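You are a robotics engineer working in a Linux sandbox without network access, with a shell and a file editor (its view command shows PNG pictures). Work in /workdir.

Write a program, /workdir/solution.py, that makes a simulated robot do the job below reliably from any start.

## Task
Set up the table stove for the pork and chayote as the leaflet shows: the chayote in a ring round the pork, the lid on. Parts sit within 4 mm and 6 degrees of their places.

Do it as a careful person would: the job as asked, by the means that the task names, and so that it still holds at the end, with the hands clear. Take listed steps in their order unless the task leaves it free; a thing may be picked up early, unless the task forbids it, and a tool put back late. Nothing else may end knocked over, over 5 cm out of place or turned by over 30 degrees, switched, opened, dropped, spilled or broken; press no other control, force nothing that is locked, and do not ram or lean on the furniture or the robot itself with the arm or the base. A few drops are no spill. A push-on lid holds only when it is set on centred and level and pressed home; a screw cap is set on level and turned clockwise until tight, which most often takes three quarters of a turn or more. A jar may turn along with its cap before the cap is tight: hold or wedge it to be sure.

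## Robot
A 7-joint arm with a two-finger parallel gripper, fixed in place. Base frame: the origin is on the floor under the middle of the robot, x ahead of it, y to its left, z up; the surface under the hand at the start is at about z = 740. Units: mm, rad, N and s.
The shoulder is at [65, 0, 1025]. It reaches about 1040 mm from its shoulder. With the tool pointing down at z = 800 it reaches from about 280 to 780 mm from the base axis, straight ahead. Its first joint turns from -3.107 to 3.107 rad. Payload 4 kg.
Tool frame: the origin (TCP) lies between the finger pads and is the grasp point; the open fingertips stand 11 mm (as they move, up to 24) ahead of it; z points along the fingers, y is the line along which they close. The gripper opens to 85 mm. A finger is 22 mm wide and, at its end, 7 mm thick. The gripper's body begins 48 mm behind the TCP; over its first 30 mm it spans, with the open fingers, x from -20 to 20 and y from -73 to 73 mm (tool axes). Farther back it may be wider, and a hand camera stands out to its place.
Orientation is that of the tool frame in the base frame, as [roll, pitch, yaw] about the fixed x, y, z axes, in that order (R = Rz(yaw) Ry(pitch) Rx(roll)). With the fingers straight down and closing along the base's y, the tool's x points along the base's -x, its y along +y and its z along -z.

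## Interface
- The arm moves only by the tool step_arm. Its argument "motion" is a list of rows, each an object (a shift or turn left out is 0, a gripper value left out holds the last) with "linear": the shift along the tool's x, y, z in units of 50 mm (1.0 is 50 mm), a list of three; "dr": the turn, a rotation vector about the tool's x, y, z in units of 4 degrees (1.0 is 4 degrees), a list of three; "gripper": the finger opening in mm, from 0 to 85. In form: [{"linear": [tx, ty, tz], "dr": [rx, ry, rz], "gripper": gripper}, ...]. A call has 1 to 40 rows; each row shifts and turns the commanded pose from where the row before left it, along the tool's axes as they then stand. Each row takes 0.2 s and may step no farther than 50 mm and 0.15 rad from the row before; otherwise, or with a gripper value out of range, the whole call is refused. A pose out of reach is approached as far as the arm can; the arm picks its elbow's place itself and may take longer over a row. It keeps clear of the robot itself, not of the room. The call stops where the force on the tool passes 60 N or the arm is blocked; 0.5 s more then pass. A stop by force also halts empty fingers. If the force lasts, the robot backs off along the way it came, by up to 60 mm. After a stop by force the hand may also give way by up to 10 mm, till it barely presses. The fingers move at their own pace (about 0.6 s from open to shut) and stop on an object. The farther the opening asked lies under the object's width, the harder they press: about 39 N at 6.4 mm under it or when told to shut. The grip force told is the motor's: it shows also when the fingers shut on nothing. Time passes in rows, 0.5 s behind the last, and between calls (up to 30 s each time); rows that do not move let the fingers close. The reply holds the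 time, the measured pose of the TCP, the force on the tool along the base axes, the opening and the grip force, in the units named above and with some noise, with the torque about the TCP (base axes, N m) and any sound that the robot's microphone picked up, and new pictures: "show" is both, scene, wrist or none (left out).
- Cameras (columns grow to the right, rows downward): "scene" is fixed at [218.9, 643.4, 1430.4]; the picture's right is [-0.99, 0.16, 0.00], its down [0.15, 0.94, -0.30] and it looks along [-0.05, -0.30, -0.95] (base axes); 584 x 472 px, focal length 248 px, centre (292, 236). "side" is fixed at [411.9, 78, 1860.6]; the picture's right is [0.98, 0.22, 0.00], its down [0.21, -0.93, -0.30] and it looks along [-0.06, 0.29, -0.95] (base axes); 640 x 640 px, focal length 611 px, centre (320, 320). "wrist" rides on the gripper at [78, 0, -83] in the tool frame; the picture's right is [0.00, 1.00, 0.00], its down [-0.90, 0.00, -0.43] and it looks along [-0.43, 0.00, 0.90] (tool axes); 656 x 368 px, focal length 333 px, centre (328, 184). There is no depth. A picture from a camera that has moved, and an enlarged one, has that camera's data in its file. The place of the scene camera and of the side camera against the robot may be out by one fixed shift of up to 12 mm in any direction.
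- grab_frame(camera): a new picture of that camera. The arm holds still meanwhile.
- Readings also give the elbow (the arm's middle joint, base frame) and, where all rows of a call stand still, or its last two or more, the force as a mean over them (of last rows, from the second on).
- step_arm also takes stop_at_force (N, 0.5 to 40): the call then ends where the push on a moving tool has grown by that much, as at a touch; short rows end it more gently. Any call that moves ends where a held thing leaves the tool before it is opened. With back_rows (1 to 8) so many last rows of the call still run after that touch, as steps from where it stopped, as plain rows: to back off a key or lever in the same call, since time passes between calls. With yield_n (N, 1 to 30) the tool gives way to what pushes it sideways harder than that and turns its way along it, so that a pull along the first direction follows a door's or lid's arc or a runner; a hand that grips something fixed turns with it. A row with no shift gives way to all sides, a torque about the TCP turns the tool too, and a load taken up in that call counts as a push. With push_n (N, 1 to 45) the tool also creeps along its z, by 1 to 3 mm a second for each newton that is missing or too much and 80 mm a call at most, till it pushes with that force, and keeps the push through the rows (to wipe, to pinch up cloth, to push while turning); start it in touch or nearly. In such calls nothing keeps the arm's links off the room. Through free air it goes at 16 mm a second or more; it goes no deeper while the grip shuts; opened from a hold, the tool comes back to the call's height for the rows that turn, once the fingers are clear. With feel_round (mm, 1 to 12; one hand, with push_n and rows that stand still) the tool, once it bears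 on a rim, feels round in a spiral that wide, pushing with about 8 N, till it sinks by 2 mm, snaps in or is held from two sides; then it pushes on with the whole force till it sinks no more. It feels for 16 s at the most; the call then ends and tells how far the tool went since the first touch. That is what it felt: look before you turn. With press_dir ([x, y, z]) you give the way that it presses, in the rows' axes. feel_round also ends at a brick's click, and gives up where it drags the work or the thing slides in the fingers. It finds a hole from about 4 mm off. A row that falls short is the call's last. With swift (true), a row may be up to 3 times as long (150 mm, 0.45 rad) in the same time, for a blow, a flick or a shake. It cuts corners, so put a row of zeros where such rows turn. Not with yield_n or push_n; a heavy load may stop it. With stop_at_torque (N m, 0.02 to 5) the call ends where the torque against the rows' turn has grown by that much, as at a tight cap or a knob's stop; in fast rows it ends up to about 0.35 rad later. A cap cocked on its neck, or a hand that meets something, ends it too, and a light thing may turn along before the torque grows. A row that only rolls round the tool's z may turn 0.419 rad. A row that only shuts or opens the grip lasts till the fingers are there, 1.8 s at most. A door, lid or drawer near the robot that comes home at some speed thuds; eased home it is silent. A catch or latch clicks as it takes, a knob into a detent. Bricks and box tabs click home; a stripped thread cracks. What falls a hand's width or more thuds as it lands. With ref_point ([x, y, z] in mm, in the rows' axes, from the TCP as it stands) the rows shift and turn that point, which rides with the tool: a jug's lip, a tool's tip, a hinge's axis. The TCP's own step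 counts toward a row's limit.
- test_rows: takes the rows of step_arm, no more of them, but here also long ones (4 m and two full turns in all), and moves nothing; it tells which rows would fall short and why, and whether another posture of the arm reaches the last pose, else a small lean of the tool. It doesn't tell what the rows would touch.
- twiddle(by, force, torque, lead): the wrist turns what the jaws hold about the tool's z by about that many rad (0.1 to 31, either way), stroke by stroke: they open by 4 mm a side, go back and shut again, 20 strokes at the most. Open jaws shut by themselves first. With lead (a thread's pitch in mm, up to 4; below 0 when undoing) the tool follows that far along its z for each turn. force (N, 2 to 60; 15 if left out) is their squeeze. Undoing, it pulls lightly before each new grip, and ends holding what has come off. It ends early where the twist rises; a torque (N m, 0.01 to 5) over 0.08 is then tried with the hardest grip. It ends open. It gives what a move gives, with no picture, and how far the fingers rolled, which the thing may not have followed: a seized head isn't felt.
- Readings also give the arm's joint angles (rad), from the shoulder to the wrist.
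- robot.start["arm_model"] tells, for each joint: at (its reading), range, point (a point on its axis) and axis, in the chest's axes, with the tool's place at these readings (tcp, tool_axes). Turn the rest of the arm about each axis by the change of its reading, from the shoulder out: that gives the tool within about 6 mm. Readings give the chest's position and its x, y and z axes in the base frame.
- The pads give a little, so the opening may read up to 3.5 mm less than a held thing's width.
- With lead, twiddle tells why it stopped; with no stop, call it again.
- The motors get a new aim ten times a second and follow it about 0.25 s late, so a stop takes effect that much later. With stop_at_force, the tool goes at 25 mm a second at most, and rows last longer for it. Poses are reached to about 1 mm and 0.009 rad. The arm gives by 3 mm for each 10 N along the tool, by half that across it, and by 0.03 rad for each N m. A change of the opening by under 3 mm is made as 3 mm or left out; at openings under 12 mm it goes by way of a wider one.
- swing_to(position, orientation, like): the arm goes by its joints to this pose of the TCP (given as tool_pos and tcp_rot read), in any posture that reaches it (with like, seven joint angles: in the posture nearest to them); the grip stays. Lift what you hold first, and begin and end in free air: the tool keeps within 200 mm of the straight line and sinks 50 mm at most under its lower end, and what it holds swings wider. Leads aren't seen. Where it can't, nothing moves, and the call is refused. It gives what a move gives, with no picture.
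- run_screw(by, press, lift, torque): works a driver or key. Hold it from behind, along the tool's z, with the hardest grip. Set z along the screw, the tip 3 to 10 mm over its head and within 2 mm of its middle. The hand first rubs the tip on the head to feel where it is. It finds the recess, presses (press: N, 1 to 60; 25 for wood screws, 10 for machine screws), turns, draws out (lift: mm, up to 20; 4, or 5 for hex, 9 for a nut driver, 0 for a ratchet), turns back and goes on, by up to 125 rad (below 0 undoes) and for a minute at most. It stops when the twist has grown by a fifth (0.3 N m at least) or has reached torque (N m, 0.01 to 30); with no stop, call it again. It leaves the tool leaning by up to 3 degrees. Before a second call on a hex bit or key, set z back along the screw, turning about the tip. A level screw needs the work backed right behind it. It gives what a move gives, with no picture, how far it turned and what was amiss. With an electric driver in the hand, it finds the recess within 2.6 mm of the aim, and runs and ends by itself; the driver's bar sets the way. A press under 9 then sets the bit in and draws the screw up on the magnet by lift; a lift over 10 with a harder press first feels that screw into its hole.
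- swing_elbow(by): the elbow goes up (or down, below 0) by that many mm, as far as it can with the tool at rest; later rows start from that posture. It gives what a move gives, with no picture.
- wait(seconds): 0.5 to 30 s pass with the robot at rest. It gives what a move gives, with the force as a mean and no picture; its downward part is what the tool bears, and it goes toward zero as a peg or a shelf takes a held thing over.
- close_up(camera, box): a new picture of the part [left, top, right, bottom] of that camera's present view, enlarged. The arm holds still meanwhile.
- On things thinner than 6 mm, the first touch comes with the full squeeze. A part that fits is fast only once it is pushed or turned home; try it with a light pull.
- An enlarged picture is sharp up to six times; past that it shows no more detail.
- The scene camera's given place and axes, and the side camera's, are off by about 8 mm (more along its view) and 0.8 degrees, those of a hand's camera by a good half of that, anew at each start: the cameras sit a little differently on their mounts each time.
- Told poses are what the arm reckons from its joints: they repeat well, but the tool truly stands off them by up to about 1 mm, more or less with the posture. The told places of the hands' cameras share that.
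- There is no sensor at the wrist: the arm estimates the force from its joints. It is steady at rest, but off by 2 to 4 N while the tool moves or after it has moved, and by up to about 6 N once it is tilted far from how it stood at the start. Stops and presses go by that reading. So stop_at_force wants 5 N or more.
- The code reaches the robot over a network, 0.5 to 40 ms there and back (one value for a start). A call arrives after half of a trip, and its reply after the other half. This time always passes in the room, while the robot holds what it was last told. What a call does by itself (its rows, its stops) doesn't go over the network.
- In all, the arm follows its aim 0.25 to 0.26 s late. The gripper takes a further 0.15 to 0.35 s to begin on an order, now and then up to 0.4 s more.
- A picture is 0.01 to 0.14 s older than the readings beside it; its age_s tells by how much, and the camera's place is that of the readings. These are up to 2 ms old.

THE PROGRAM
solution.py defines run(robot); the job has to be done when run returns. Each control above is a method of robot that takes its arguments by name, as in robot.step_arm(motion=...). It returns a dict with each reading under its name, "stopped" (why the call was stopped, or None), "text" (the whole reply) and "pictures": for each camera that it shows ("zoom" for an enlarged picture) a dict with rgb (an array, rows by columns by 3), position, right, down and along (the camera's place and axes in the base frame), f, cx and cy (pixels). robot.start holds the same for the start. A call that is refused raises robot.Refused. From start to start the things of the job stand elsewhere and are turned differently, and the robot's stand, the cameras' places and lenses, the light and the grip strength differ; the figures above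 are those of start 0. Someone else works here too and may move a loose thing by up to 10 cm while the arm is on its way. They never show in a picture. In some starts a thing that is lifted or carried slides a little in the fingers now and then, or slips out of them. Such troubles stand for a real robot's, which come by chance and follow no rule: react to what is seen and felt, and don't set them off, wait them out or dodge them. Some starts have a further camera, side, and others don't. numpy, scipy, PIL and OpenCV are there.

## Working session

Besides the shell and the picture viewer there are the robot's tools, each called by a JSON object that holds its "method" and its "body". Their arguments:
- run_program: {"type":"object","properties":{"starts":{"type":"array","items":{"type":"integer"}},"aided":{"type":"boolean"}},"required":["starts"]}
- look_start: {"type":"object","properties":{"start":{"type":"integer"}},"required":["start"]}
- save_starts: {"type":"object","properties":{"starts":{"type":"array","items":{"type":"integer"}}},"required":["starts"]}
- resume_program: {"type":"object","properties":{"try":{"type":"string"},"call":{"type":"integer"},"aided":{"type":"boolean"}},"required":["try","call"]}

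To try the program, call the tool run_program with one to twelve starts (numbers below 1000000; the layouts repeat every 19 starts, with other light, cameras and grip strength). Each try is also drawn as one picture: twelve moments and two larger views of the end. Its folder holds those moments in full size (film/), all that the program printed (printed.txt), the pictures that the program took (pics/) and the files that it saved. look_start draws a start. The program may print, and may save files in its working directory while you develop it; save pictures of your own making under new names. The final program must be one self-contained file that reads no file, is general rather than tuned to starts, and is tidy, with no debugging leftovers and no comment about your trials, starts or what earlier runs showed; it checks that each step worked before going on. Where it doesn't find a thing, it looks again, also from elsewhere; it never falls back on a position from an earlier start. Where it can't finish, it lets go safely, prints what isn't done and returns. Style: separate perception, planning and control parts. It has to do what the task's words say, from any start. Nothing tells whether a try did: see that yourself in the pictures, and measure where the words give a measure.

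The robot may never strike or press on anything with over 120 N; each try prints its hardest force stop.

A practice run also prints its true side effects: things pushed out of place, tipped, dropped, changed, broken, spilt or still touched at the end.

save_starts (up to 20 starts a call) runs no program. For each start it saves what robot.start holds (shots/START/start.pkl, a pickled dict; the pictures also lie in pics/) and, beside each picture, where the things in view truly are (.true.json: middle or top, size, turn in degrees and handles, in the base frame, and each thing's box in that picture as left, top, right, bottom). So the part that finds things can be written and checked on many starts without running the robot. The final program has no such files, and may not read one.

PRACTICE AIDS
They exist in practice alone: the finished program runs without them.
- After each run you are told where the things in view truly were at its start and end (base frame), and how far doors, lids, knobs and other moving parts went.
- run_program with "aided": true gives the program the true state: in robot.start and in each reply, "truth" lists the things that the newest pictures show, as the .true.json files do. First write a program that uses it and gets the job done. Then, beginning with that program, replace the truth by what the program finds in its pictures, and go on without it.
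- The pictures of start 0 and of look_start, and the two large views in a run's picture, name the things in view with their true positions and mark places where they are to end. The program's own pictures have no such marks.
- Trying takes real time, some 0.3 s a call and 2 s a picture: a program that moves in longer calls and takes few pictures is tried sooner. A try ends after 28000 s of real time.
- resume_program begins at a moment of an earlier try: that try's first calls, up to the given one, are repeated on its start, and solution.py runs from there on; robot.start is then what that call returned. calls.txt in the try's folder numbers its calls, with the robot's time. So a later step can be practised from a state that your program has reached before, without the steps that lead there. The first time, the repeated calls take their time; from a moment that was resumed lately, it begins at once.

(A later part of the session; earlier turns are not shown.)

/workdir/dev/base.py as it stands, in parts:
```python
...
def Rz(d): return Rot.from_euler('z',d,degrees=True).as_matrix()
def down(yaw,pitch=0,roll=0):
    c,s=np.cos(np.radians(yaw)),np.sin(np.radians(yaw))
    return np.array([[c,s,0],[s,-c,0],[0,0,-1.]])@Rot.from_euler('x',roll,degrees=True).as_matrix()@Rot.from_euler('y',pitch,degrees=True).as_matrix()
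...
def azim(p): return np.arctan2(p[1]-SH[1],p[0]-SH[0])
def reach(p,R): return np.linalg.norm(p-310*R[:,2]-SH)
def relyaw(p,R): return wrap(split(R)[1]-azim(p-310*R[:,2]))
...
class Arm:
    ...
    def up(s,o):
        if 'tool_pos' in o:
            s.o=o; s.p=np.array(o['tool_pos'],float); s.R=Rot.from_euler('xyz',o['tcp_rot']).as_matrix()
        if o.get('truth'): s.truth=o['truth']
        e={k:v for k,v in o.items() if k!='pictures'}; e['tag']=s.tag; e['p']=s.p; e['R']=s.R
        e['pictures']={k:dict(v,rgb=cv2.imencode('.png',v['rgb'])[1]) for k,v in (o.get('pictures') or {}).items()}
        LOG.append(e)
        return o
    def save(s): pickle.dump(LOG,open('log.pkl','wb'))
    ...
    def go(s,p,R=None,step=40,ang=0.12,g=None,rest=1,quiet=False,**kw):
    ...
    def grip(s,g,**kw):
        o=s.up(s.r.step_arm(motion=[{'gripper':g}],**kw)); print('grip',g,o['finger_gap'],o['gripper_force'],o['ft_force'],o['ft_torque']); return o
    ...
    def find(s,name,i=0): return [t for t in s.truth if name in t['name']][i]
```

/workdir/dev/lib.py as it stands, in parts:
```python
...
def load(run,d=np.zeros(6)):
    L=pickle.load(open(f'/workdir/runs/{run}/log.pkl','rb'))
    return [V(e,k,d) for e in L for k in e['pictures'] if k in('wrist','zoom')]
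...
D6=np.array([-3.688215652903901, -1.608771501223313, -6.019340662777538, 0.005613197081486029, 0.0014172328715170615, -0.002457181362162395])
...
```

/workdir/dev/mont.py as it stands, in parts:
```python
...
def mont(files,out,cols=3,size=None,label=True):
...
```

```bash
cd /workdir/dev; python -c "
from lib import *
A=load('008_start1',D6)
print([(i,v.tag) for i,v in enumerate(A)])
idx=[i for i,v in enumerate(A)]
sel=[]
for t in ['gas','cover','support','deep pan','chayote','pork','lid']:
    k=[i for i in idx if A[i].tag==t]
    sel+=[k[0],k[2],k[5]] if len(k)>5 else k[:3]
print(sel)
mont([A[i].bgr for i in sel],'/tmp/a.png',3,520)
"; cat mont.py
```

```text
[(0, 'start'), (1, 'gas'), (2, 'gas'), (3, 'gas'), (4, 'gas'), (5, 'gas'), (6, 'gas'), (7, 'cover'), (8, 'cover'), (9, 'cover'), (10, 'cover'), (11, 'cover'), (12, 'cover'), (13, 'support'), (14, 'support'), (15, 'support'), (16, 'support'), (17, 'support'), (18, 'support'), (19, 'burner'), (20, 'burner'), (21, 'burner'), (22, 'burner'), (23, 'burner'), (24, 'burner'), (25, 'deep pan'), (26, 'deep pan'), (27, 'deep pan'), (28, 'deep pan'), (29, 'deep pan'), (30, 'deep pan'), (31, 'chayote'), (32, 'chayote'), (33, 'chayote'), (34, 'chayote'), (35, 'chayote'), (36, 'chayote'), (37, 'chayote'), (38, 'chayote'), (39, 'chayote'), (40, 'chayote'), (41, 'chayote'), (42, 'chayote'), (43, 'chayote'), (44, 'chayote'), (45, 'chayote'), (46, 'chayote'), (47, 'chayote'), (48, 'chayote'), (49, 'pork'), (50, 'pork'), (51, 'pork'), (52, 'pork'), (53, 'pork'), (54, 'pork'), (55, 'pork'), (56, 'pork'), (57, 'pork'), (58, 'pork'), (59, 'pork'), (60, 'pork'), (61, 'lid'), (62, 'lid'), (63, 'lid'), (64, 'lid'), (65, 'lid'), (66, 'lid')]
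[1, 3, 6, 7, 9, 12, 13, 15, 18, 25, 27, 30, 31, 33, 36, 49, 51, 54, 61, 63, 66]
import sys,cv2,numpy as np
def mont(files,out,cols=3,size=None,label=True):
    ims=[]
    for f in files:
        im=cv2.imread(f) if isinstance(f,str) else f
        if size:
            s=size/max(im.shape[:2]); im=cv2.resize(im,None,fx=s,fy=s,interpolation=cv2.INTER_AREA if s<1 else cv2.INTER_CUBIC)
        im=im.copy()
        if label and isinstance(f,str): cv2.putText(im,f[-32:],(3,12),0,0.4,(0,255,255),1)
        ims.append(im)
    h=max(i.shape[0] for i in ims); w=max(i.shape[1] for i in ims)
    rows=(len(ims)+cols-1)//cols
    M=np.zeros((rows*h,cols*w,3),np.uint8)
    for k,i in enumerate(ims):
        M[k//cols*h:k//cols*h+i.shape[0],k%cols*w:k%cols*w+i.shape[1]]=i
    cv2.imwrite(out,M)
if __name__=='__main__':
    mont(sys.argv[4:],sys.argv[1],int(sys.argv[2]),int(sys.argv[3]) or None)
```

View /tmp/a.png

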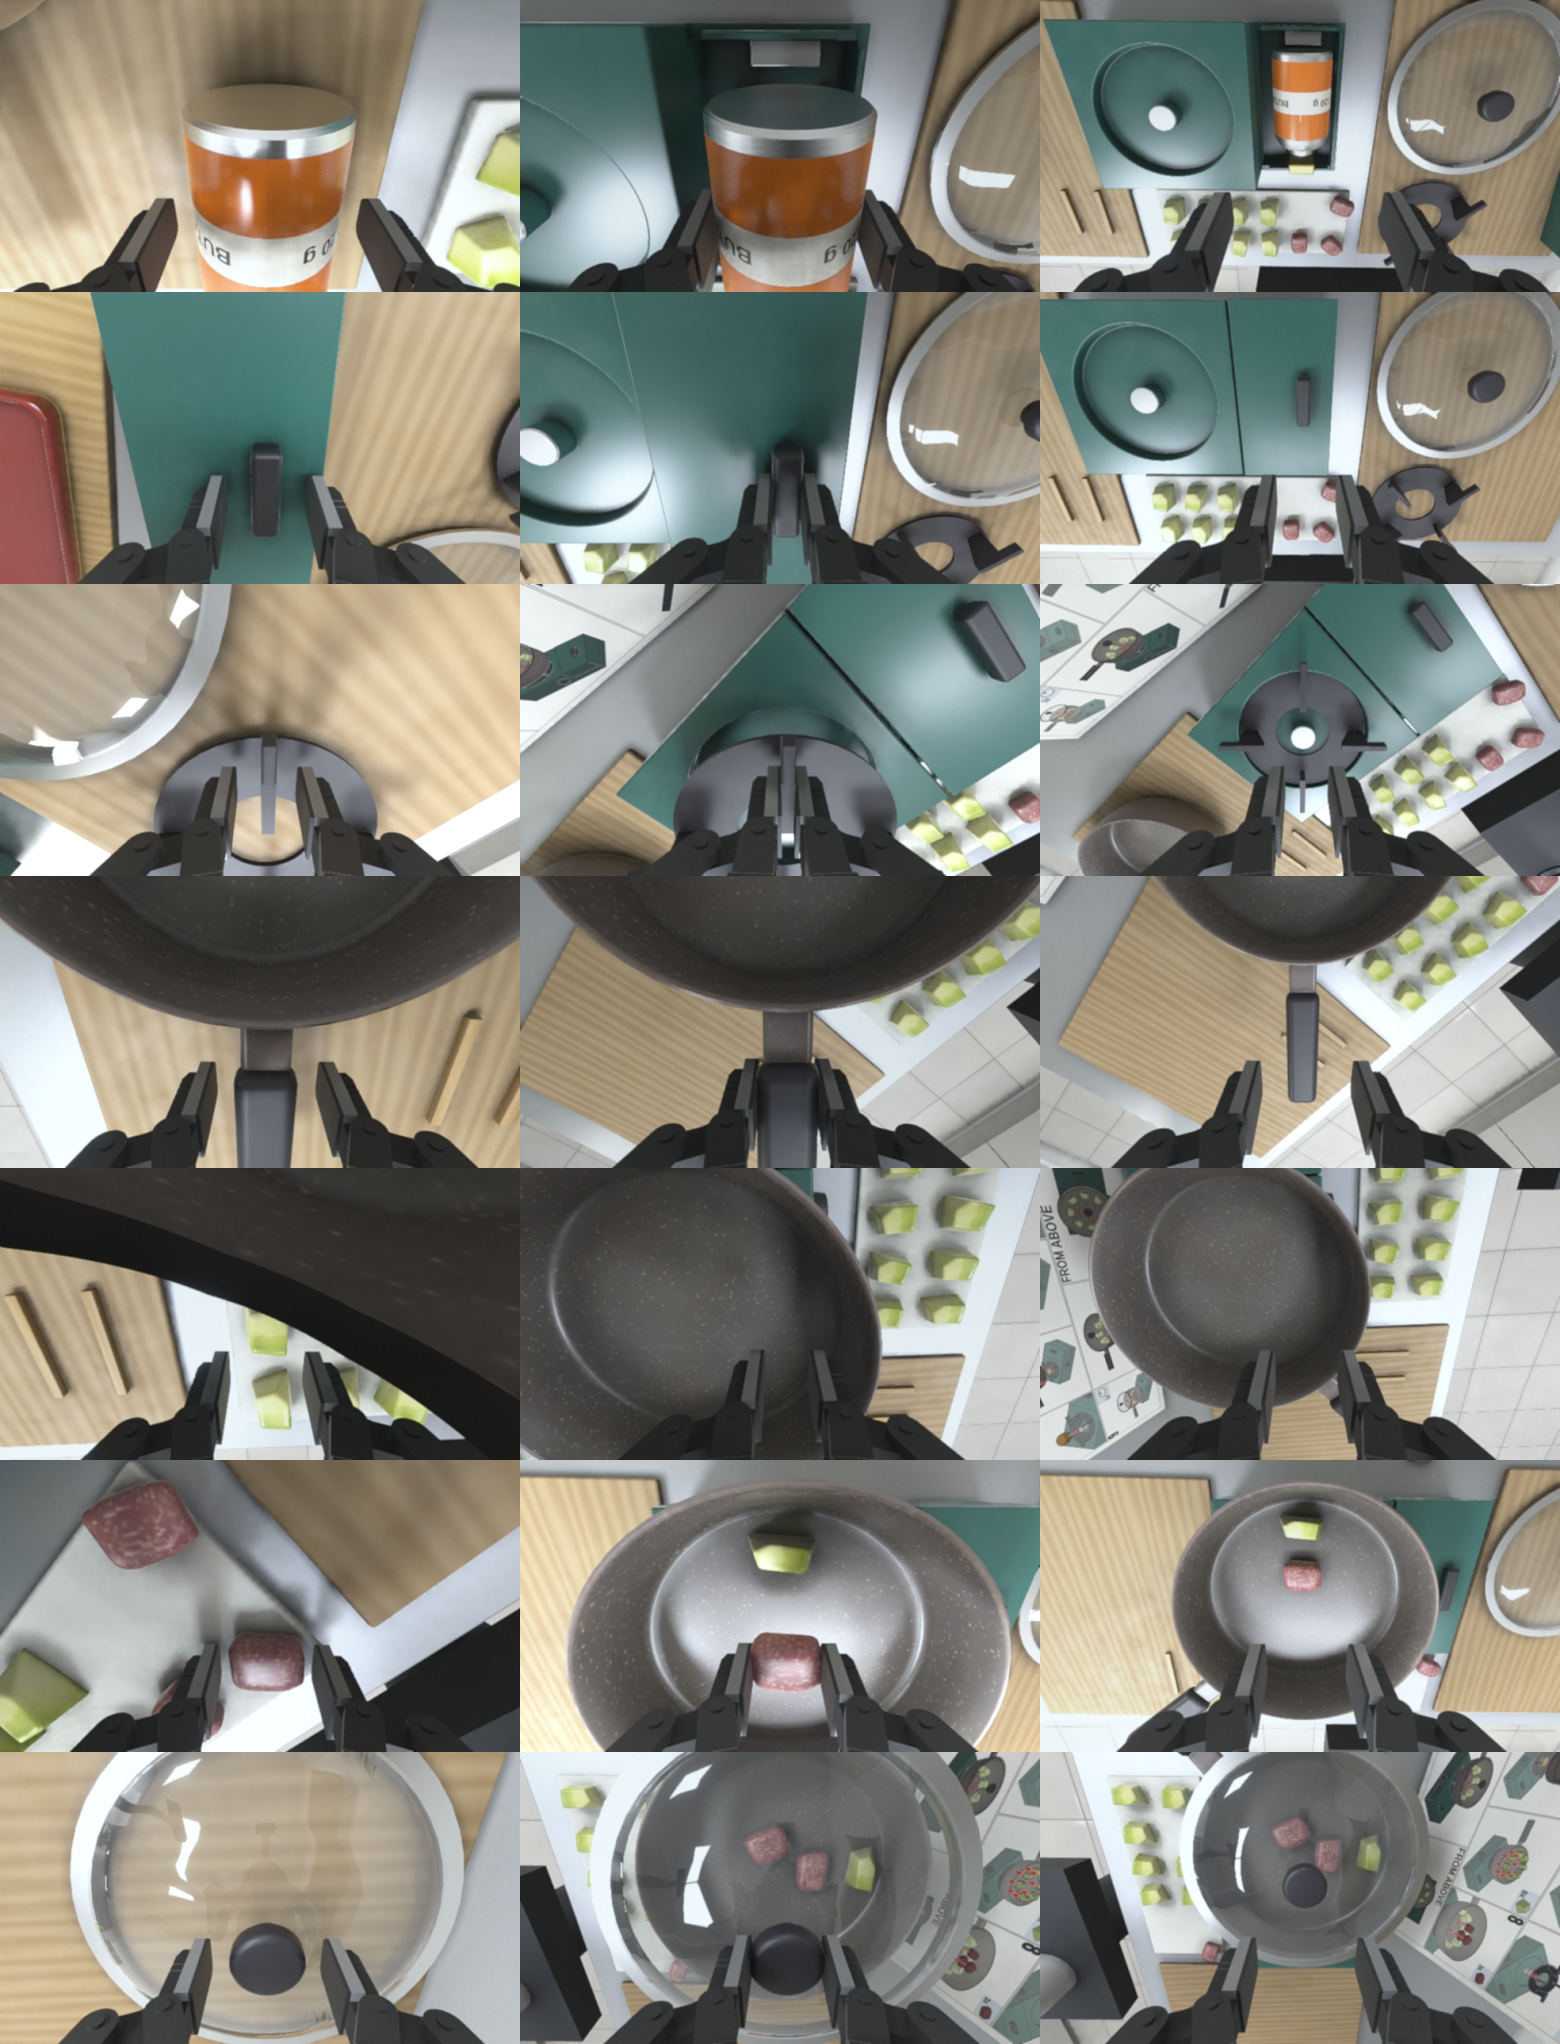

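```bash
cd /workdir/dev; python -c "
import pickle
L=pickle.load(open('../runs/008_start1/log.pkl','rb'))
ks=set()
for e in L:
    for t in e.get('truth') or []: ks|=set(t)
print(ks)
print([k for k in L[0]]); print(L[0]['arm_model'])
for e in L:
    if e.get('stopped') and 'left' in e['stopped']: print(e['text'])
print(L[-1]['text'][:900])
"
cd /workdir; cat dev/base.py > solution.py; cat >> solution.py <<'E'
def tip(g): return np.sqrt(57**2-(g/2-5.2)**2)-32.3
def run(robot):
    a=Arm(robot)
    def show(n,i=0):
        t=a.find(n,i); c=np.array(t['centre']); print('   TRUTH',n,c,t['yaw'],'tilt',t['tilt'],t['foot_top_z'],'in tool',(a.R.T@(c-a.p)).round(1))
    try:
        az=azim(a.p); R=down(np.degrees(az))
        p=np.array([400,250,1050.]); az=azim(p); R=down(np.degrees(az))
        o=a.up(robot.swing_to(position=list(p),orientation=list(Rot.from_matrix(R).as_euler('xyz')),like=[az,0.4,0,1.4,0,1.35,0]))
        print(o['text'])
        for cam in ('scene','side'):
            if cam not in robot.start['pictures']: continue
            pic=robot.start['pictures'][cam]
            if cam=='scene':
                for yaw,pitch in ((30,0),(120,0),(120,-50),(-60,0),(190,0)):
                    a.tag='hand'; a.go([400,250,1000],down(yaw,pitch),g=40)
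                    T=a.p+a.R@[20,0,-90]; d=T-pic['position']; z=d@pic['along']
                    u=pic['cx']+pic['f']*(d@pic['right'])/z; v=pic['cy']+pic['f']*(d@pic['down'])/z; h=170*pic['f']/z
                    try: a.up(robot.close_up(camera=cam,box=[int(max(0,u-h)),int(max(0,v-h)),int(u+h),int(v+h)]))
                    except robot.Refused as e: print(e)
        a.go([400,250,1050],down(0),show='both')
        T=[t for t in a.truth if 'chayote' in t['name']]
        for i,(t,order) in enumerate(zip(T,(27.5,27,26.5,26,25.5,25,24,23))):
            a.tag='c%d'%i
            c=np.array(t['centre']); yaw=t['yaw']+176
            R=down(yaw); p=c+Rz(t['yaw'])@[-1,0,-4]-R[:,2]*tip(27)
            if abs(relyaw(p,R))>2.95: print('skip'); continue
            a.go(p+[0,0,60],R,g=37,quiet=True); a.go(p+[0,0,12],R,quiet=True); a.go(p,R,stop_at_force=8,show='wrist')
            a.grip(order)
            a.go(a.p+[0,0,30],R,step=6,rest=6,show='wrist'); show('chayote',i)
            a.go(p,R,step=6,rest=2); a.grip(34); a.go(p+[0,0,60],R,quiet=True,show='wrist'); show('chayote',i)
    finally: a.save()
    print(' \n'*1500)
E
```

```text
{'yaw', 'foot_top_z', 'centre', 'name', 'tilt', 'size'}
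['stopped', 'text', 't', 'tool_pos', 'tcp_rot', 'ft_force', 'ft_torque', 'finger_gap', 'gripper_force', 'joint angles', 'elbow', 'chest position', 'chest axes', 'truth', 'arm_model', 'tag', 'p', 'R', 'pictures']
{'at': [0.58434, 0.45169, -0.09809, 1.2418, 0.04346, 1.45019, 2.46336], 'range': [[-3.05433, 3.05433], [-2.19911, 2.19911], [-3.05433, 3.05433], [0.03491, 2.53073], [-3.05433, 3.05433], [-2.04204, 2.04204], [-3.05433, 3.05433]], 'point': [[60.0, 0.0, -128.4], [63.0, -4.5, 0.0], [143.1, 40.8, 189.3], [215.7, 96.5, 378.8], [372.9, 231.2, 354.0], [454.7, 297.3, 341.3], [454.6, 297.4, 173.8]], 'axis': [[0.0, 0.0, 1.0], [-0.5517, 0.8341, 0.0], [-0.364, -0.2408, -0.8997], [-0.6225, 0.7814, 0.0428], [-0.7732, -0.6226, 0.1204], [-0.6272, 0.7789, -0.0003], [-0.0002, 0.0003, 1.0]], 'slides': [False, False, False, False, False, False, False], 'tcp': [454.6, 297.4, 31.8], 'tool_axes': [[-1.0, 0.0002, -0.0002], [0.0002, 1.0, -0.0003], [0.0002, -0.0003, -1.0]]}
t: 207.4
tool_pos: [311.1, 325.6, 805.8]
tcp_rot: [-3.016, -0.002, 0.07]
ft_force: [0.7, -0.1, -1.2]
ft_torque: [0.16, 0.0, 0.23]
finger_gap: 27.2
gripper_force: 1.2
joint angles: [1.005, 0.557, 0.22, 2.056, -0.445, 0.494, -0.363]
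elbow: [183.9, 185.8, 1380.9]
joints allow a turn about the tool's z of: [3.316, -4.887]
chest position: [0.2, 0.0, 1024.6]
chest axes: [[1.0, 0.0, 0.0], [0.0, 1.0, 0.0], [0.0, 0.0, 1.0]]
stopped in row 4: the held thing left the tool; the commanded pose is now the measured one
t: 360.7
tool_pos: [550.9, 279.3, 1059.8]
tcp_rot: [-3.138, 0.003, 1.578]
ft_force: [0.3, 0.2, -0.1]
ft_torque: [-0.19, -0.08, 0.05]
finger_gap: 49.6
gripper_force: 0.1
joint angles: [0.195, 0.761, -0.846, 0.885, 0.545, 1.681, 0.759]
elbow: [343.2, 47.8, 1333.1]
joints allow a turn about the tool's z of: [4.189, -2.443]
chest position: [0.2, 0.0, 1024.6]
chest axes: [[1.0, 0.0, 0.0], [0.0, 1.0, 0.0], [0.0, 0.0, 1.0]]
```

{"method": "run_program", "body": {"starts": [1], "aided": true}}

```text
start 1: the program ran to its end; ended at 137 s after 76 calls; force stops 0; side effects: stove chayote broken; picture: runs/009_start1/film.png
truly, at the start (base frame, mm): table stove middle [544.0, 230.0, 784.0], turned -89.0 degrees; gas cartridge middle [352.0, 468.0, 783.0], turned -90.0 degrees; cartridge cover middle [418.0, -306.0, 782.0], turned 101.0 degrees; stove pan support middle [361.0, -65.0, 771.0], turned -90.0 degrees; brass burner head middle [609.0, -289.0, 758.0], turned -19.0 degrees; small deep pan middle [470.0, 616.0, 781.0], turned -90.0 degrees; raw chayote piece middle [376.0, 328.0, 764.0], turned 0.0 degrees; raw chayote piece middle [312.0, 328.0, 764.0], turned 8.0 degrees; raw chayote piece middle [376.0, 279.0, 764.0], turned -8.0 degrees; raw chayote piece middle [312.0, 279.0, 764.0], turned 0.0 degrees; raw chayote piece middle [376.0, 230.0, 764.0], turned 8.0 degrees; raw chayote piece middle [312.0, 230.0, 764.0], turned -8.0 degrees; raw chayote piece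 middle [376.0, 181.0, 764.0], turned 0.0 degrees; raw chayote piece middle [312.0, 181.0, 764.0], turned 8.0 degrees; pork collar piece middle [307.0, 78.0, 759.0], turned 46.0 degrees; pork collar piece middle [312.0, 132.0, 759.0], turned 0.0 degrees
truly, at the end (base frame, mm): table stove middle [544.0, 230.0, 784.0], turned -89.0 degrees; gas cartridge middle [352.0, 468.0, 783.0], turned -90.0 degrees; cartridge cover middle [418.0, -306.0, 782.0], turned 101.0 degrees; stove pan support middle [361.0, -65.0, 771.0], turned -90.0 degrees; brass burner head middle [609.0, -289.0, 758.0], turned -19.0 degrees; small deep pan middle [470.0, 616.0, 781.0], turned -90.0 degrees; raw chayote piece middle [376.0, 329.0, 764.0], turned 0.0 degrees; raw chayote piece middle [312.0, 329.0, 764.0], turned 8.0 degrees; raw chayote piece middle [376.0, 280.0, 764.0], turned -9.0 degrees; raw chayote piece middle [313.0, 279.0, 764.0], turned 0.0 degrees; raw chayote piece middle [377.0, 231.0, 764.0], turned 8.0 degrees; raw chayote piece middle [313.0, 230.0, 764.0], turned -8.0 degrees; raw chayote piece middle [378.0, 163.0, 763.0], turned 53.0 degrees; raw chayote piece middle [312.0, 181.0, 764.0], turned 7.0 degrees; pork collar piece middle [307.0, 78.0, 759.0], turned 46.0 degrees; pork collar piece middle [312.0, 132.0, 759.0], turned 0.0 degrees
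```

```bash
cd /workdir; grep -v '^ *$' runs/009_start1/printed.txt | cut -c1-230 | sed 's/ q \[.*\] t/ t/' | sed 's/err.*gap/gap/'; cd dev; python -c "
import pickle,cv2
from mont import mont
L=pickle.load(open('../runs/009_start1/log.pkl','rb'))
ims=[cv2.imdecode(e['pictures']['zoom']['rgb'],1)[...,::-1] for e in L if 'zoom' in e['pictures']]
ims+=[cv2.imdecode(e['pictures']['wrist']['rgb'],1)[170:,230:430,::-1] for e in L if 'wrist' in e['pictures'] and e['tag'] in('c0','c6')]
mont(ims,'/tmp/a.png',4,400)
"
```

```text
t: 7.9
tool_pos: [400.6, 249.7, 1050.3]
tcp_rot: [3.141, -0.002, 0.632]
ft_force: [-0.1, 0.3, 0.2]
ft_torque: [0.03, 0.06, -0.07]
finger_gap: 85.2
gripper_force: 0.1
joint angles: [0.578, 0.281, -0.07, 1.515, 0.019, 1.346, -0.017]
elbow: [159.9, 59.0, 1429.1]
chest position: [0.2, 0.0, 1024.6]
chest axes: [[1.0, 0.0, 0.0], [0.0, 1.0, 0.0], [0.0, 0.0, 1.0]]
hand go [ 400.  250. 1000.] gap 40.0 0.1 t 9.6
hand go [ 400.  250. 1000.] gap 40.0 0.0 t 13.2
hand go [ 400.  250. 1000.] gap 40.0 0.0 t 15.5
hand go [ 400.  250. 1000.] gap 40.0 0.2 t 21.9
hand go [ 400.  250. 1000.] gap 40.0 0.0 t 30.1
hand go [ 400.  250. 1050.] gap 40.0 0.1 t 36.5
c0 go [375.  328.  784.1] gap 37.2 0.2 t 44.8
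grip 27.5 27.2 0.0 [-0.1, -0.4, 0.2] [0.09, -0.02, -0.06]
c0 go [374.4 328.3 814.8] gap 27.2 0.0 t 48.7
   TRUTH chayote [376. 329. 764.] -1.0 tilt 0 [750.0, 778.0] in tool [-1.8  1.2 50.1]
c0 go [375.  328.  784.1] gap 27.2 0.1 t 50.9
grip 34 34.0 0.1 [-0.5, 0.1, 1.6] [-0.01, -0.03, 0.21]
   TRUTH chayote [376. 329. 764.] -1.0 tilt 0 [750.0, 778.0] in tool [-0.4  2.1 80.1]
c1 go [311.  327.9 784.1] gap 37.2 0.1 t 56.4
grip 27 27.2 0.0 [0.3, -0.3, 0.7] [0.07, 0.04, 0.22]
c1 go [310.8 328.4 814.7] gap 27.2 0.0 t 60.3
   TRUTH chayote [312. 329. 764.] 8.0 tilt 0 [750.0, 778.0] in tool [-1.5  0.8 50.8]
c1 go [311.  327.9 784.1] gap 27.2 0.0 t 62.5
grip 34 34.0 0.1 [-0.3, 0.6, 0.6] [-0.11, -0.16, 0.05]
   TRUTH chayote [312. 329. 764.] 8.0 tilt 0 [750.0, 778.0] in tool [-0.8  1.4 79.7]
c2 go [375.  279.1 784.1] gap 37.2 0.0 t 68.2
grip 26.5 26.4 0.1 [0.4, 0.1, 0.3] [0.1, 0.18, 0.03]
c2 go [375.3 278.4 814.3] gap 26.0 0.1 t 71.9
   TRUTH chayote [376. 279. 764.] -8.0 tilt 0 [750.0, 778.0] in tool [-0.9  0.5 50.1]
c2 go [375.  279.1 784.1] gap 26.4 0.3 t 74.1
grip 34 34.4 0.0 [-0.4, -0.3, 0.9] [0.13, -0.05, 0.15]
   TRUTH chayote [376. 280. 764.] -9.0 tilt 0 [750.0, 778.0] in tool [-1.1  1.3 80.3]
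c3 go [311.  279.  784.1] gap 37.2 0.0 t 79.6
grip 26 26.4 0.3 [0.2, 0.3, 0.9] [-0.02, -0.11, 0.08]
c3 go [311.3 279.3 814.4] gap 26.4 0.1 t 83.5
   TRUTH chayote [313. 280. 764.] 0.0 tilt 0 [750.0, 778.0] in tool [-1.4  0.6 49.9]
c3 go [311.  279.  784.1] gap 26.4 0.3 t 85.5
grip 34 34.4 0.0 [0.2, -0.2, 0.8] [-0.09, -0.05, 0.16]
   TRUTH chayote [313. 279. 764.] 0.0 tilt 0 [750.0, 778.0] in tool [-1.8 -0.6 80.2]
c4 go [375.  229.9 784.1] gap 37.2 0.1 t 91.6
grip 25.5 26.0 1.6 [0.0, -0.9, 0.0] [0.16, -0.05, 0.06]
c4 go [374.4 230.1 814.1] gap 26.0 1.5 t 95.5
   TRUTH chayote [376. 231. 794.] 8.0 tilt 0 [780.0, 808.0] in tool [-1.4  1.1 20. ]
c4 go [375.  229.9 784.1] gap 26.0 1.9 t 97.5
grip 34 33.6 0.0 [0.2, -0.8, 1.4] [0.16, -0.14, 0.21]
   TRUTH chayote [377. 231. 764.] 8.0 tilt 0 [750.0, 778.0] in tool [-1.4  0.9 80.4]
c5 go [311.  230.1 784.1] gap 36.8 0.0 t 103.3
grip 25 25.6 2.8 [1.2, -0.8, -0.9] [0.16, 0.16, 0.03]
c5 go [311.8 229.9 814.6] gap 25.6 2.8 t 107.0
   TRUTH chayote [313. 230. 794.] -8.0 tilt 1 [779.0, 808.0] in tool [-1.7  0.3 19.9]
c5 go [311.  230.1 784.1] gap 25.6 2.8 t 108.9
grip 34 34.4 0.1 [-0.1, -0.9, 1.3] [0.22, 0.04, -0.07]
   TRUTH chayote [313. 230. 764.] -8.0 tilt 0 [750.0, 778.0] in tool [-2.1 -0.6 79.6]
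c6 go [375.  181.  784.1] gap 37.2 0.0 t 114.7
grip 24 25.6 4.7 [0.2, -0.7, -0.5] [0.05, -0.12, 0.12]
STOP stopped in row 10: the held thing left the tool; the commanded pose is now the measured one
c6 go [375.8 181.  814. ] gap 24.4 0.1 t 119.1
   TRUTH chayote [379. 166. 764.] 52.0 tilt 0 [750.0, 778.0] in tool [ -4.6 -15.1  50.5]
c6 go [375.  181.  784.1] gap 25.2 2.8 t 121.2
grip 34 34.4 0.2 [0.5, 0.0, -0.4] [0.2, -0.04, 0.06]
   TRUTH chayote [378. 163. 763.] 53.0 tilt 1 [749.0, 777.0] in tool [ -4.3 -17.9  67.7]
c7 go [311.  180.9 784.1] gap 37.2 0.0 t 128.2
grip 23 24.8 8.4 [-0.7, 0.7, 0.2] [-0.07, -0.07, 0.28]
c7 go [311.5 180.7 814.7] gap 24.8 8.4 t 132.3
   TRUTH chayote [312. 181. 793.] 8.0 tilt 0 [779.0, 808.0] in tool [-0.9  0.3 21.1]
c7 go [311.  180.9 784.1] gap 24.8 9.6 t 134.5
grip 34 34.0 0.1 [-0.2, -0.6, 0.8] [0.19, -0.1, 0.14]
   TRUTH chayote [312. 181. 764.] 7.0 tilt 0 [750.0, 778.0] in tool [-1.2 -0.4 80.2]
```

View /tmp/a.png

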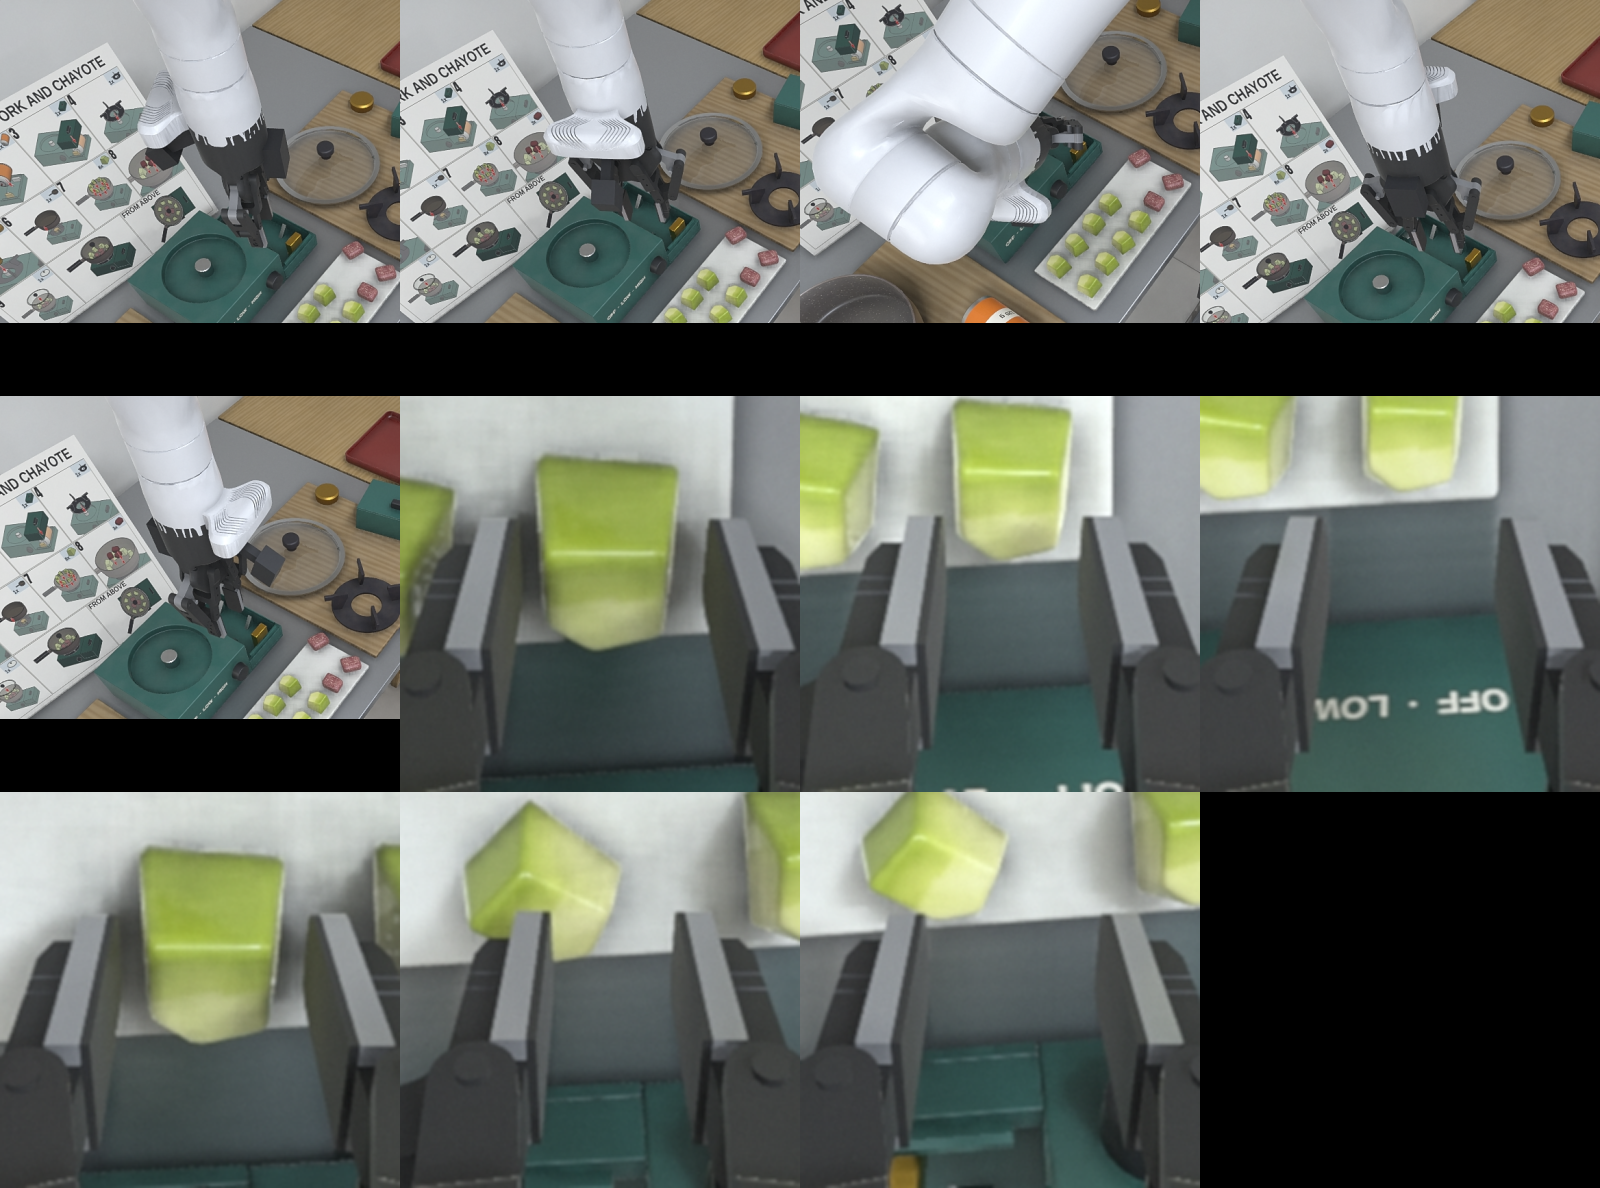

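```bash
cd /workdir
cat dev/base.py > solution.py; cat >> solution.py <<'E'
def tip(g): return np.sqrt(57**2-(g/2-5.2)**2)-32.3
def run(robot):
    a=Arm(robot)
    def show(n,i=0):
        t=a.find(n,i); c=np.array(t['centre']); print('   TRUTH',n,c,t['yaw'],'tilt',t['tilt'],t['foot_top_z'],'in stove',(S.T@(c-O)).round(1),'in tool',(a.R.T@(c-a.p)).round(1))
    def sweep(o0,fmax):
        out=[]; o=o0
        while True:
            r=a.up(robot.step_arm(motion=[{'gripper':o+4},{'gripper':o}])); out.append((round(o,1),r['finger_gap'],r['gripper_force']))
            if r['gripper_force']>fmax or o<12: break
            o-=0.5 if r['gripper_force']<12 else 1
        print(a.tag,out)
    try:
        sy=-89.4; S=Rz(sy); O=np.array([551.4,229.4,740])
        a.go([400,250,1050],down(170),show='scene')
        T=[t for t in a.truth if 'chayote' in t['name']]
        for i,(t,(roll,fmax)) in enumerate(zip(T,((6,5),(0,8),(6,11),(3,14),(6,19),(0,26)))):
            a.tag='c%d roll %d'%(i,roll); t=a.find('chayote',i)
            c=np.array(t['centre']); yaw=t['yaw']+176
            R=down(yaw,0,roll); p=c+Rz(t['yaw'])@[-1,0,-4]-R[:,2]*tip(27)
            a.go(p+[0,0,60],R,g=37,quiet=True); a.go(p+[0,0,22],R,quiet=True); a.go(p,R,stop_at_force=8,quiet=True)
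            sweep(27,fmax)
            a.grip(34); a.go(p+[0,0,60],R,quiet=True)
        for i,fmax in ((1,12),):
            a.tag='p%d'%i; t=a.find('pork',i); c=np.array(t['centre']); R=down(t['yaw']+90); p=c+[0,0,-5]-R[:,2]*tip(36)
            a.go(p+[0,0,60],R,g=46,quiet=True); a.go(p,R,stop_at_force=8,quiet=True); sweep(38,fmax); a.grip(44); a.go(p+[0,0,160],R,quiet=True)
        a.tag='burner'; R=down(-30); a.go([560,-250,950],R,g=75,show='wrist',quiet=True)
        for k in range(2):
            c=np.array(a.find('burner')['centre']); p=c+[0,0,-5]-R[:,2]*tip(55); a.go(p+[0,0,60],R,show='wrist',quiet=True); show('burner')
        a.go(p,R,stop_at_force=8,show='wrist'); a.grip(0); a.go(p+[0,0,150],R,show='wrist'); show('burner')
        p=O+S@[-50,0,87+3]-R[:,2]*tip(55); a.go(p+[0,0,60],R,quiet=True); a.go(p+[0,0,8],R,show='wrist'); show('burner')
        a.go(p-[0,0,20],R,step=2,stop_at_force=8,show='wrist'); show('burner'); a.grip(63); a.go(p+[0,0,150],R,show='wrist',quiet=True); show('burner')
        for ang in (-40,180,90):
            a.tag='rim%d'%ang
            a.go([450,500,1000],down(30),g=30,show='wrist',quiet=True)
            t=a.find('deep pan'); c=np.array(t['centre'])+Rz(t['yaw'])@[0,67.5,-31]
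            th=t['yaw']+ang
            R=down(th+90,0,9)
            if abs(relyaw(c,R))>2: R=down(th-90,0,-9)
            print(R[:,2],Rz(th)[:,0])
            p=c+Rz(th)@[104,0,34]-R[:,2]*tip(4)
            if reach(p+[0,0,80],R)>725: print('far'); continue
            a.go(p+[0,0,120]-40*R[:,2],R,quiet=True); a.go(p-40*R[:,2],R,quiet=True); a.go(p,R,stop_at_force=10,show='wrist'); a.grip(0)
            a.go(p+[0,0,70],R,step=8,rest=3,show='wrist'); show('deep pan')
            a.go(p+[0,0,70],R,rest=39,show='both'); show('deep pan')
            a.go(p+[0,0,1],R,step=5,show='wrist'); a.grip(25); a.go(p-50*R[:,2],R,quiet=True); a.go(a.p+[0,0,100],R,quiet=True,show='wrist'); show('deep pan')
    finally: a.save()
    print(' \n'*1500)
E
```

```text
(no output)
```

{"method": "run_program", "body": {"starts": [1], "aided": true}}

```text
start 1: the program ran to its end; ended at 194 s after 121 calls; force stops 0; side effects: stove chayote broken; stove chayote broken; stove chayote broken; stove chayote broken; stove chayote broken; picture: runs/010_start1/film.png
truly, at the start (base frame, mm): table stove middle [544.0, 230.0, 784.0], turned -89.0 degrees; gas cartridge middle [352.0, 468.0, 783.0], turned -90.0 degrees; cartridge cover middle [418.0, -306.0, 782.0], turned 101.0 degrees; stove pan support middle [361.0, -65.0, 771.0], turned -90.0 degrees; brass burner head middle [609.0, -289.0, 758.0], turned -19.0 degrees; small deep pan middle [470.0, 616.0, 781.0], turned -90.0 degrees; raw chayote piece middle [376.0, 328.0, 764.0], turned 0.0 degrees; raw chayote piece middle [312.0, 328.0, 764.0], turned 8.0 degrees; raw chayote piece middle [376.0, 279.0, 764.0], turned -8.0 degrees; raw chayote piece middle [312.0, 279.0, 764.0], turned 0.0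 degrees; raw chayote piece middle [376.0, 230.0, 764.0], turned 8.0 degrees; raw chayote piece middle [312.0, 230.0, 764.0], turned -8.0 degrees; raw chayote piece middle [376.0, 181.0, 764.0], turned 0.0 degrees; raw chayote piece middle [312.0, 181.0, 764.0], turned 8.0 degrees; pork collar piece middle [307.0, 78.0, 759.0], turned 46.0 degrees; pork collar piece middle [312.0, 132.0, 759.0], turned 0.0 degrees
truly, at the end (base frame, mm): table stove middle [544.0, 230.0, 784.0], turned -89.0 degrees; gas cartridge middle [352.0, 468.0, 783.0], turned -90.0 degrees; cartridge cover middle [418.0, -306.0, 782.0], turned 101.0 degrees; stove pan support middle [361.0, -65.0, 771.0], turned -90.0 degrees; brass burner head middle [526.0, -233.0, 758.0], turned -29.0 degrees; small deep pan middle [471.0, 615.0, 781.0], turned -86.0 degrees; raw chayote piece middle [376.0, 328.0, 764.0], turned 0.0 degrees; raw chayote piece middle [312.0, 329.0, 764.0], turned 8.0 degrees; raw chayote piece middle [377.0, 280.0, 764.0], turned -8.0 degrees; raw chayote piece middle [312.0, 280.0, 764.0], turned 0.0 degrees; raw chayote piece middle [376.0, 231.0, 764.0], turned 8.0 degrees; raw chayote piece middle [313.0, 230.0, 764.0], turned -8.0 degrees; raw chayote piece middle [376.0, 181.0, 764.0], turned 0.0 degrees; raw chayote piece middle [312.0, 181.0, 764.0], turned 8.0 degrees; pork collar piece middle [307.0, 78.0, 759.0], turned 46.0 degrees; pork collar piece middle [312.0, 133.0, 759.0], turned -5.0 degrees
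```

```bash
cd /workdir; grep -v '^ *$' runs/010_start1/printed.txt | cut -c1-400 | sed 's/ q \[.*\] t/ t/'
```

```text
start go [ 400.  250. 1050.] err [-0.4 -0.3  0.3] [ 0.01 -0.12 -0.18] F [0.7, 0.2, -0.5] [0.06, -0.01, 0.19] gap 85.2 0.1 t 1.2
c0 roll 6 [(27, 27.2, 0.2), (26.5, 26.4, 0.6), (26.0, 26.4, 0.1), (25.5, 26.0, 1.8), (25.0, 26.0, 2.6), (24.5, 22.8, 33.7)]
grip 34 33.6 0.1 [0.4, -0.1, 1.4] [-0.05, 0.11, 0.03]
c1 roll 0 [(27, 26.8, 0.1), (26.5, 26.8, 0.1), (26.0, 26.0, 1.4), (25.5, 26.0, 0.6), (25.0, 22.8, 31.5)]
grip 34 34.4 0.0 [0.0, 0.8, 0.6] [-0.16, -0.04, 0.1]
c2 roll 6 [(27, 26.8, 0.1), (26.5, 26.4, 0.5), (26.0, 26.4, 1.9), (25.5, 26.0, 2.8), (25.0, 25.2, 26.2)]
grip 34 34.4 0.0 [0.4, 0.4, 1.5] [0.05, 0.05, 0.0]
c3 roll 3 [(27, 27.2, 0.1), (26.5, 26.4, 0.4), (26.0, 26.4, 0.0), (25.5, 26.0, 0.8), (25.0, 23.2, 32.4)]
grip 34 34.4 0.0 [-0.7, -0.7, 1.1] [0.23, -0.22, 0.19]
c4 roll 6 [(27, 27.2, 0.1), (26.5, 26.4, 0.4), (26.0, 26.8, 0.3), (25.5, 26.0, 1.8), (25.0, 24.0, 36.2)]
grip 34 34.0 0.0 [0.0, 0.4, 1.0] [0.02, 0.02, 0.22]
c5 roll 0 [(27, 27.2, 0.1), (26.5, 26.4, 0.7), (26.0, 26.4, 0.1), (25.5, 26.0, 0.6), (25.0, 25.6, 2.4), (24.5, 25.6, 3.3), (24.0, 27.6, 0.0), (23.5, 23.6, 0.1), (23.0, 23.2, 0.5), (22.5, 23.2, 0.6), (22.0, 22.8, 0.9), (21.5, 21.6, 7.6), (21.0, 22.0, 3.3), (20.5, 22.0, 2.2), (20.0, 21.2, 14.5), (19.0, 18.4, 0.1), (18.5, 19.6, 3.1), (18.0, 19.6, 13.5), (17.0, 19.2, 9.3), (16.5, 18.8, 11.6), (16.0, 1
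grip 34 34.4 0.2 [0.0, -0.6, 0.6] [0.15, 0.05, 0.01]
p1 [(38, 38.4, 0.1), (37.5, 37.6, 0.0), (37.0, 36.8, 0.9), (36.5, 36.8, 0.8), (36.0, 36.8, 1.4), (35.5, 36.4, 2.5), (35.0, 36.4, 2.8), (34.5, 34.8, 6.8), (34.0, 34.8, 2.7), (33.5, 34.8, 2.9), (33.0, 34.4, 4.6), (32.5, 34.0, 3.4), (32.0, 32.0, 32.1)]
grip 44 44.0 0.2 [-0.5, 0.1, 0.6] [0.0, -0.17, 0.18]
   TRUTH burner [ 560. -252.  758.] -22.0 tilt 0 [750.0, 766.0] in stove [481.5   3.6  18. ] in tool [-60.   -9.   74.5]
   TRUTH burner [ 542. -238.  758.] -23.0 tilt 0 [750.0, 766.0] in stove [467.3 -14.3  18. ] in tool [-21.9  -2.7  75.8]
burner go [ 560.  -252.   773.2] err [-0.2  0.1  0.1] [ 0.04  0.11 -0.19] F [0.7, -0.3, 1.8] [0.16, 0.03, 0.14] gap 74.8 0.1 t 147.7
grip 0 0.0 33.2 [0.5, -0.6, 1.3] [0.05, 0.09, 0.2]
STOP stopped in row 3: the held thing left the tool; the commanded pose is now the measured one
burner go [ 560.  -252.   923.2] err [  0.6   0.5 -73.8] [ 0.08 -0.05  0.21] F [-1.1, -0.2, -0.2] [0.12, -0.22, 0.16] gap 0.0 35.5 t 150.7
   TRUTH burner [ 526. -233.  758.] -29.0 tilt 0 [750.0, 766.0] in stove [462.1 -30.2  18. ] in tool [-39.2   1.3  91.4]
burner go [550.9 279.4 858.2] err [-0.8 -0.1  0. ] [0.03 0.12 0.21] F [0.5, 0.4, 0.3] [-0.09, 0.07, 0.01] gap 0.0 34.7 t 155.5
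   TRUTH burner [ 526. -233.  758.] -29.0 tilt 0 [750.0, 766.0] in stove [462.1 -30.2  18. ] in tool [233.8 456.5 100. ]
STOP stopped in row 7: the force on the tool changed by as much as was asked; the commanded pose now lies on the row's line, as far along as the tool got
burner go [550.9 279.4 830.2] err [-0.1 -0.2 21.6] [-0.    0.07 -0.31] F [0.7, 0.3, 1.5] [-0.05, 0.24, 0.19] gap 0.0 34.9 t 157.6
   TRUTH burner [ 526. -233.  758.] -29.0 tilt 0 [750.0, 766.0] in stove [462.1 -30.2  18. ] in tool [237.2 454.6  93.8]
grip 63 62.8 0.0 [0.8, 1.0, 0.3] [-0.09, 0.05, 0.01]
   TRUTH burner [ 526. -233.  758.] -29.0 tilt 0 [750.0, 766.0] in stove [462.1 -30.2  18. ] in tool [231.1 457.  244.2]
[ 0.10055414  0.11983575 -0.98768834] [-0.64278761 -0.76604444 -0.        ]
rim-40 go [468.2 533.4 808.3] err [-0.2  0.9 -0.2] [0.14 0.03 0.12] F [0.5, -1.1, 1.5] [0.18, -0.03, 0.16] gap 30.0 0.3 t 170.0
grip 0 3.6 40.1 [1.4, 0.6, 0.3] [0.04, 0.2, 0.07]
rim-40 go [468.2 533.4 878.3] err [-0.3 -1.   0.6] [ 0.4  -0.19  0.01] F [0.4, -1.2, -6.0] [-0.28, 0.21, 0.05] gap 3.6 40.8 t 174.1
   TRUTH deep pan [467. 615. 855.] -87.0 tilt 3 [811.0, 898.0] in stove [-386.5  -80.4  115. ] in tool [-53.7 -57.9  34. ]
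rim-40 go [468.2 533.4 878.3] err [0.  0.1 0.5] [-0.19 -0.36  0.01] F [0.4, -1.6, -5.6] [-0.28, 0.31, 0.11] gap 3.6 40.6 t 182.7
   TRUTH deep pan [467. 616. 854.] -87.0 tilt 3 [811.0, 897.0] in stove [-387.5  -80.3  114. ] in tool [-54.1 -57.8  34. ]
rim-40 go [468.2 533.4 809.3] err [ 0.3 -0.2  1.8] [0.85 0.26 0.  ] F [0.3, -1.3, -0.3] [-0.26, 0.28, 0.07] gap 2.8 39.4 t 186.2
grip 25 24.8 0.0 [0.7, -1.3, 0.5] [0.09, 0.05, 0.08]
   TRUTH deep pan [471. 615. 781.] -86.0 tilt 0 [750.0, 812.0] in stove [-386.4  -76.4   41. ] in tool [-50.3 -43.6 184.1]
[ 0.01091232 -0.1560534  -0.98768834] [-0.06975647  0.99756405  0.        ]
far
[-0.1560534  -0.01091232 -0.98768834] [0.99756405 0.06975647 0.        ]
far
```

```bash
cd /workdir
cat dev/base.py > solution.py; cat >> solution.py <<'E'
import time
def tip(g): return np.sqrt(57**2-(g/2-5.2)**2)-32.3
def run(robot):
    a=Arm(robot)
    r=robot.test_rows(motion=[{'linear':[0,0,0]}]); print(r)
    fast='finger_gap' in r
    def poll(o):
        t0=a.o['t']; r=a.up(robot.step_arm(motion=[{'gripper':o}])); out=[]
        for k in range(22):
            out.append('%.1f:%.1f/%.1f'%(r['t']-t0,r['finger_gap'],r['gripper_force']))
            r=a.up(robot.wait(seconds=0.5))
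        print(a.tag,o,' '.join(out))
    try:
        a.go([400,250,1050],down(170),show='scene')
        for i,o in enumerate((25.3,24.8,24.3,23.8,23.3,22.8,22.0,21.0)):
            a.tag='c%d'%i; t=a.find('chayote',i)
            c=np.array(t['centre']); yaw=t['yaw']+176
            R=down(yaw); p=c+Rz(t['yaw'])@[-1,0,-4]-R[:,2]*tip(27)
            a.go(p+[0,0,60],R,g=37,quiet=True); a.go(p+[0,0,22],R,quiet=True); a.go(p,R,stop_at_force=8,quiet=True)
            poll(o)
            a.grip(34); a.go(p+[0,0,60],R,quiet=True)
        for i,o in ((1,35.3),(0,34)):
            a.tag='p%d'%i; t=a.find('pork',i); c=np.array(t['centre']); R=down(t['yaw']+86); p=c+[0,0,-5]-R[:,2]*tip(36)
            a.go(p+[0,0,60],R,g=46,quiet=True); a.go(p,R,stop_at_force=8,quiet=True); poll(o); a.grip(44); a.go(p+[0,0,60],R,quiet=True)
    finally: a.save()
    print(' \n'*1500)
E
```

```text
(no output)
```

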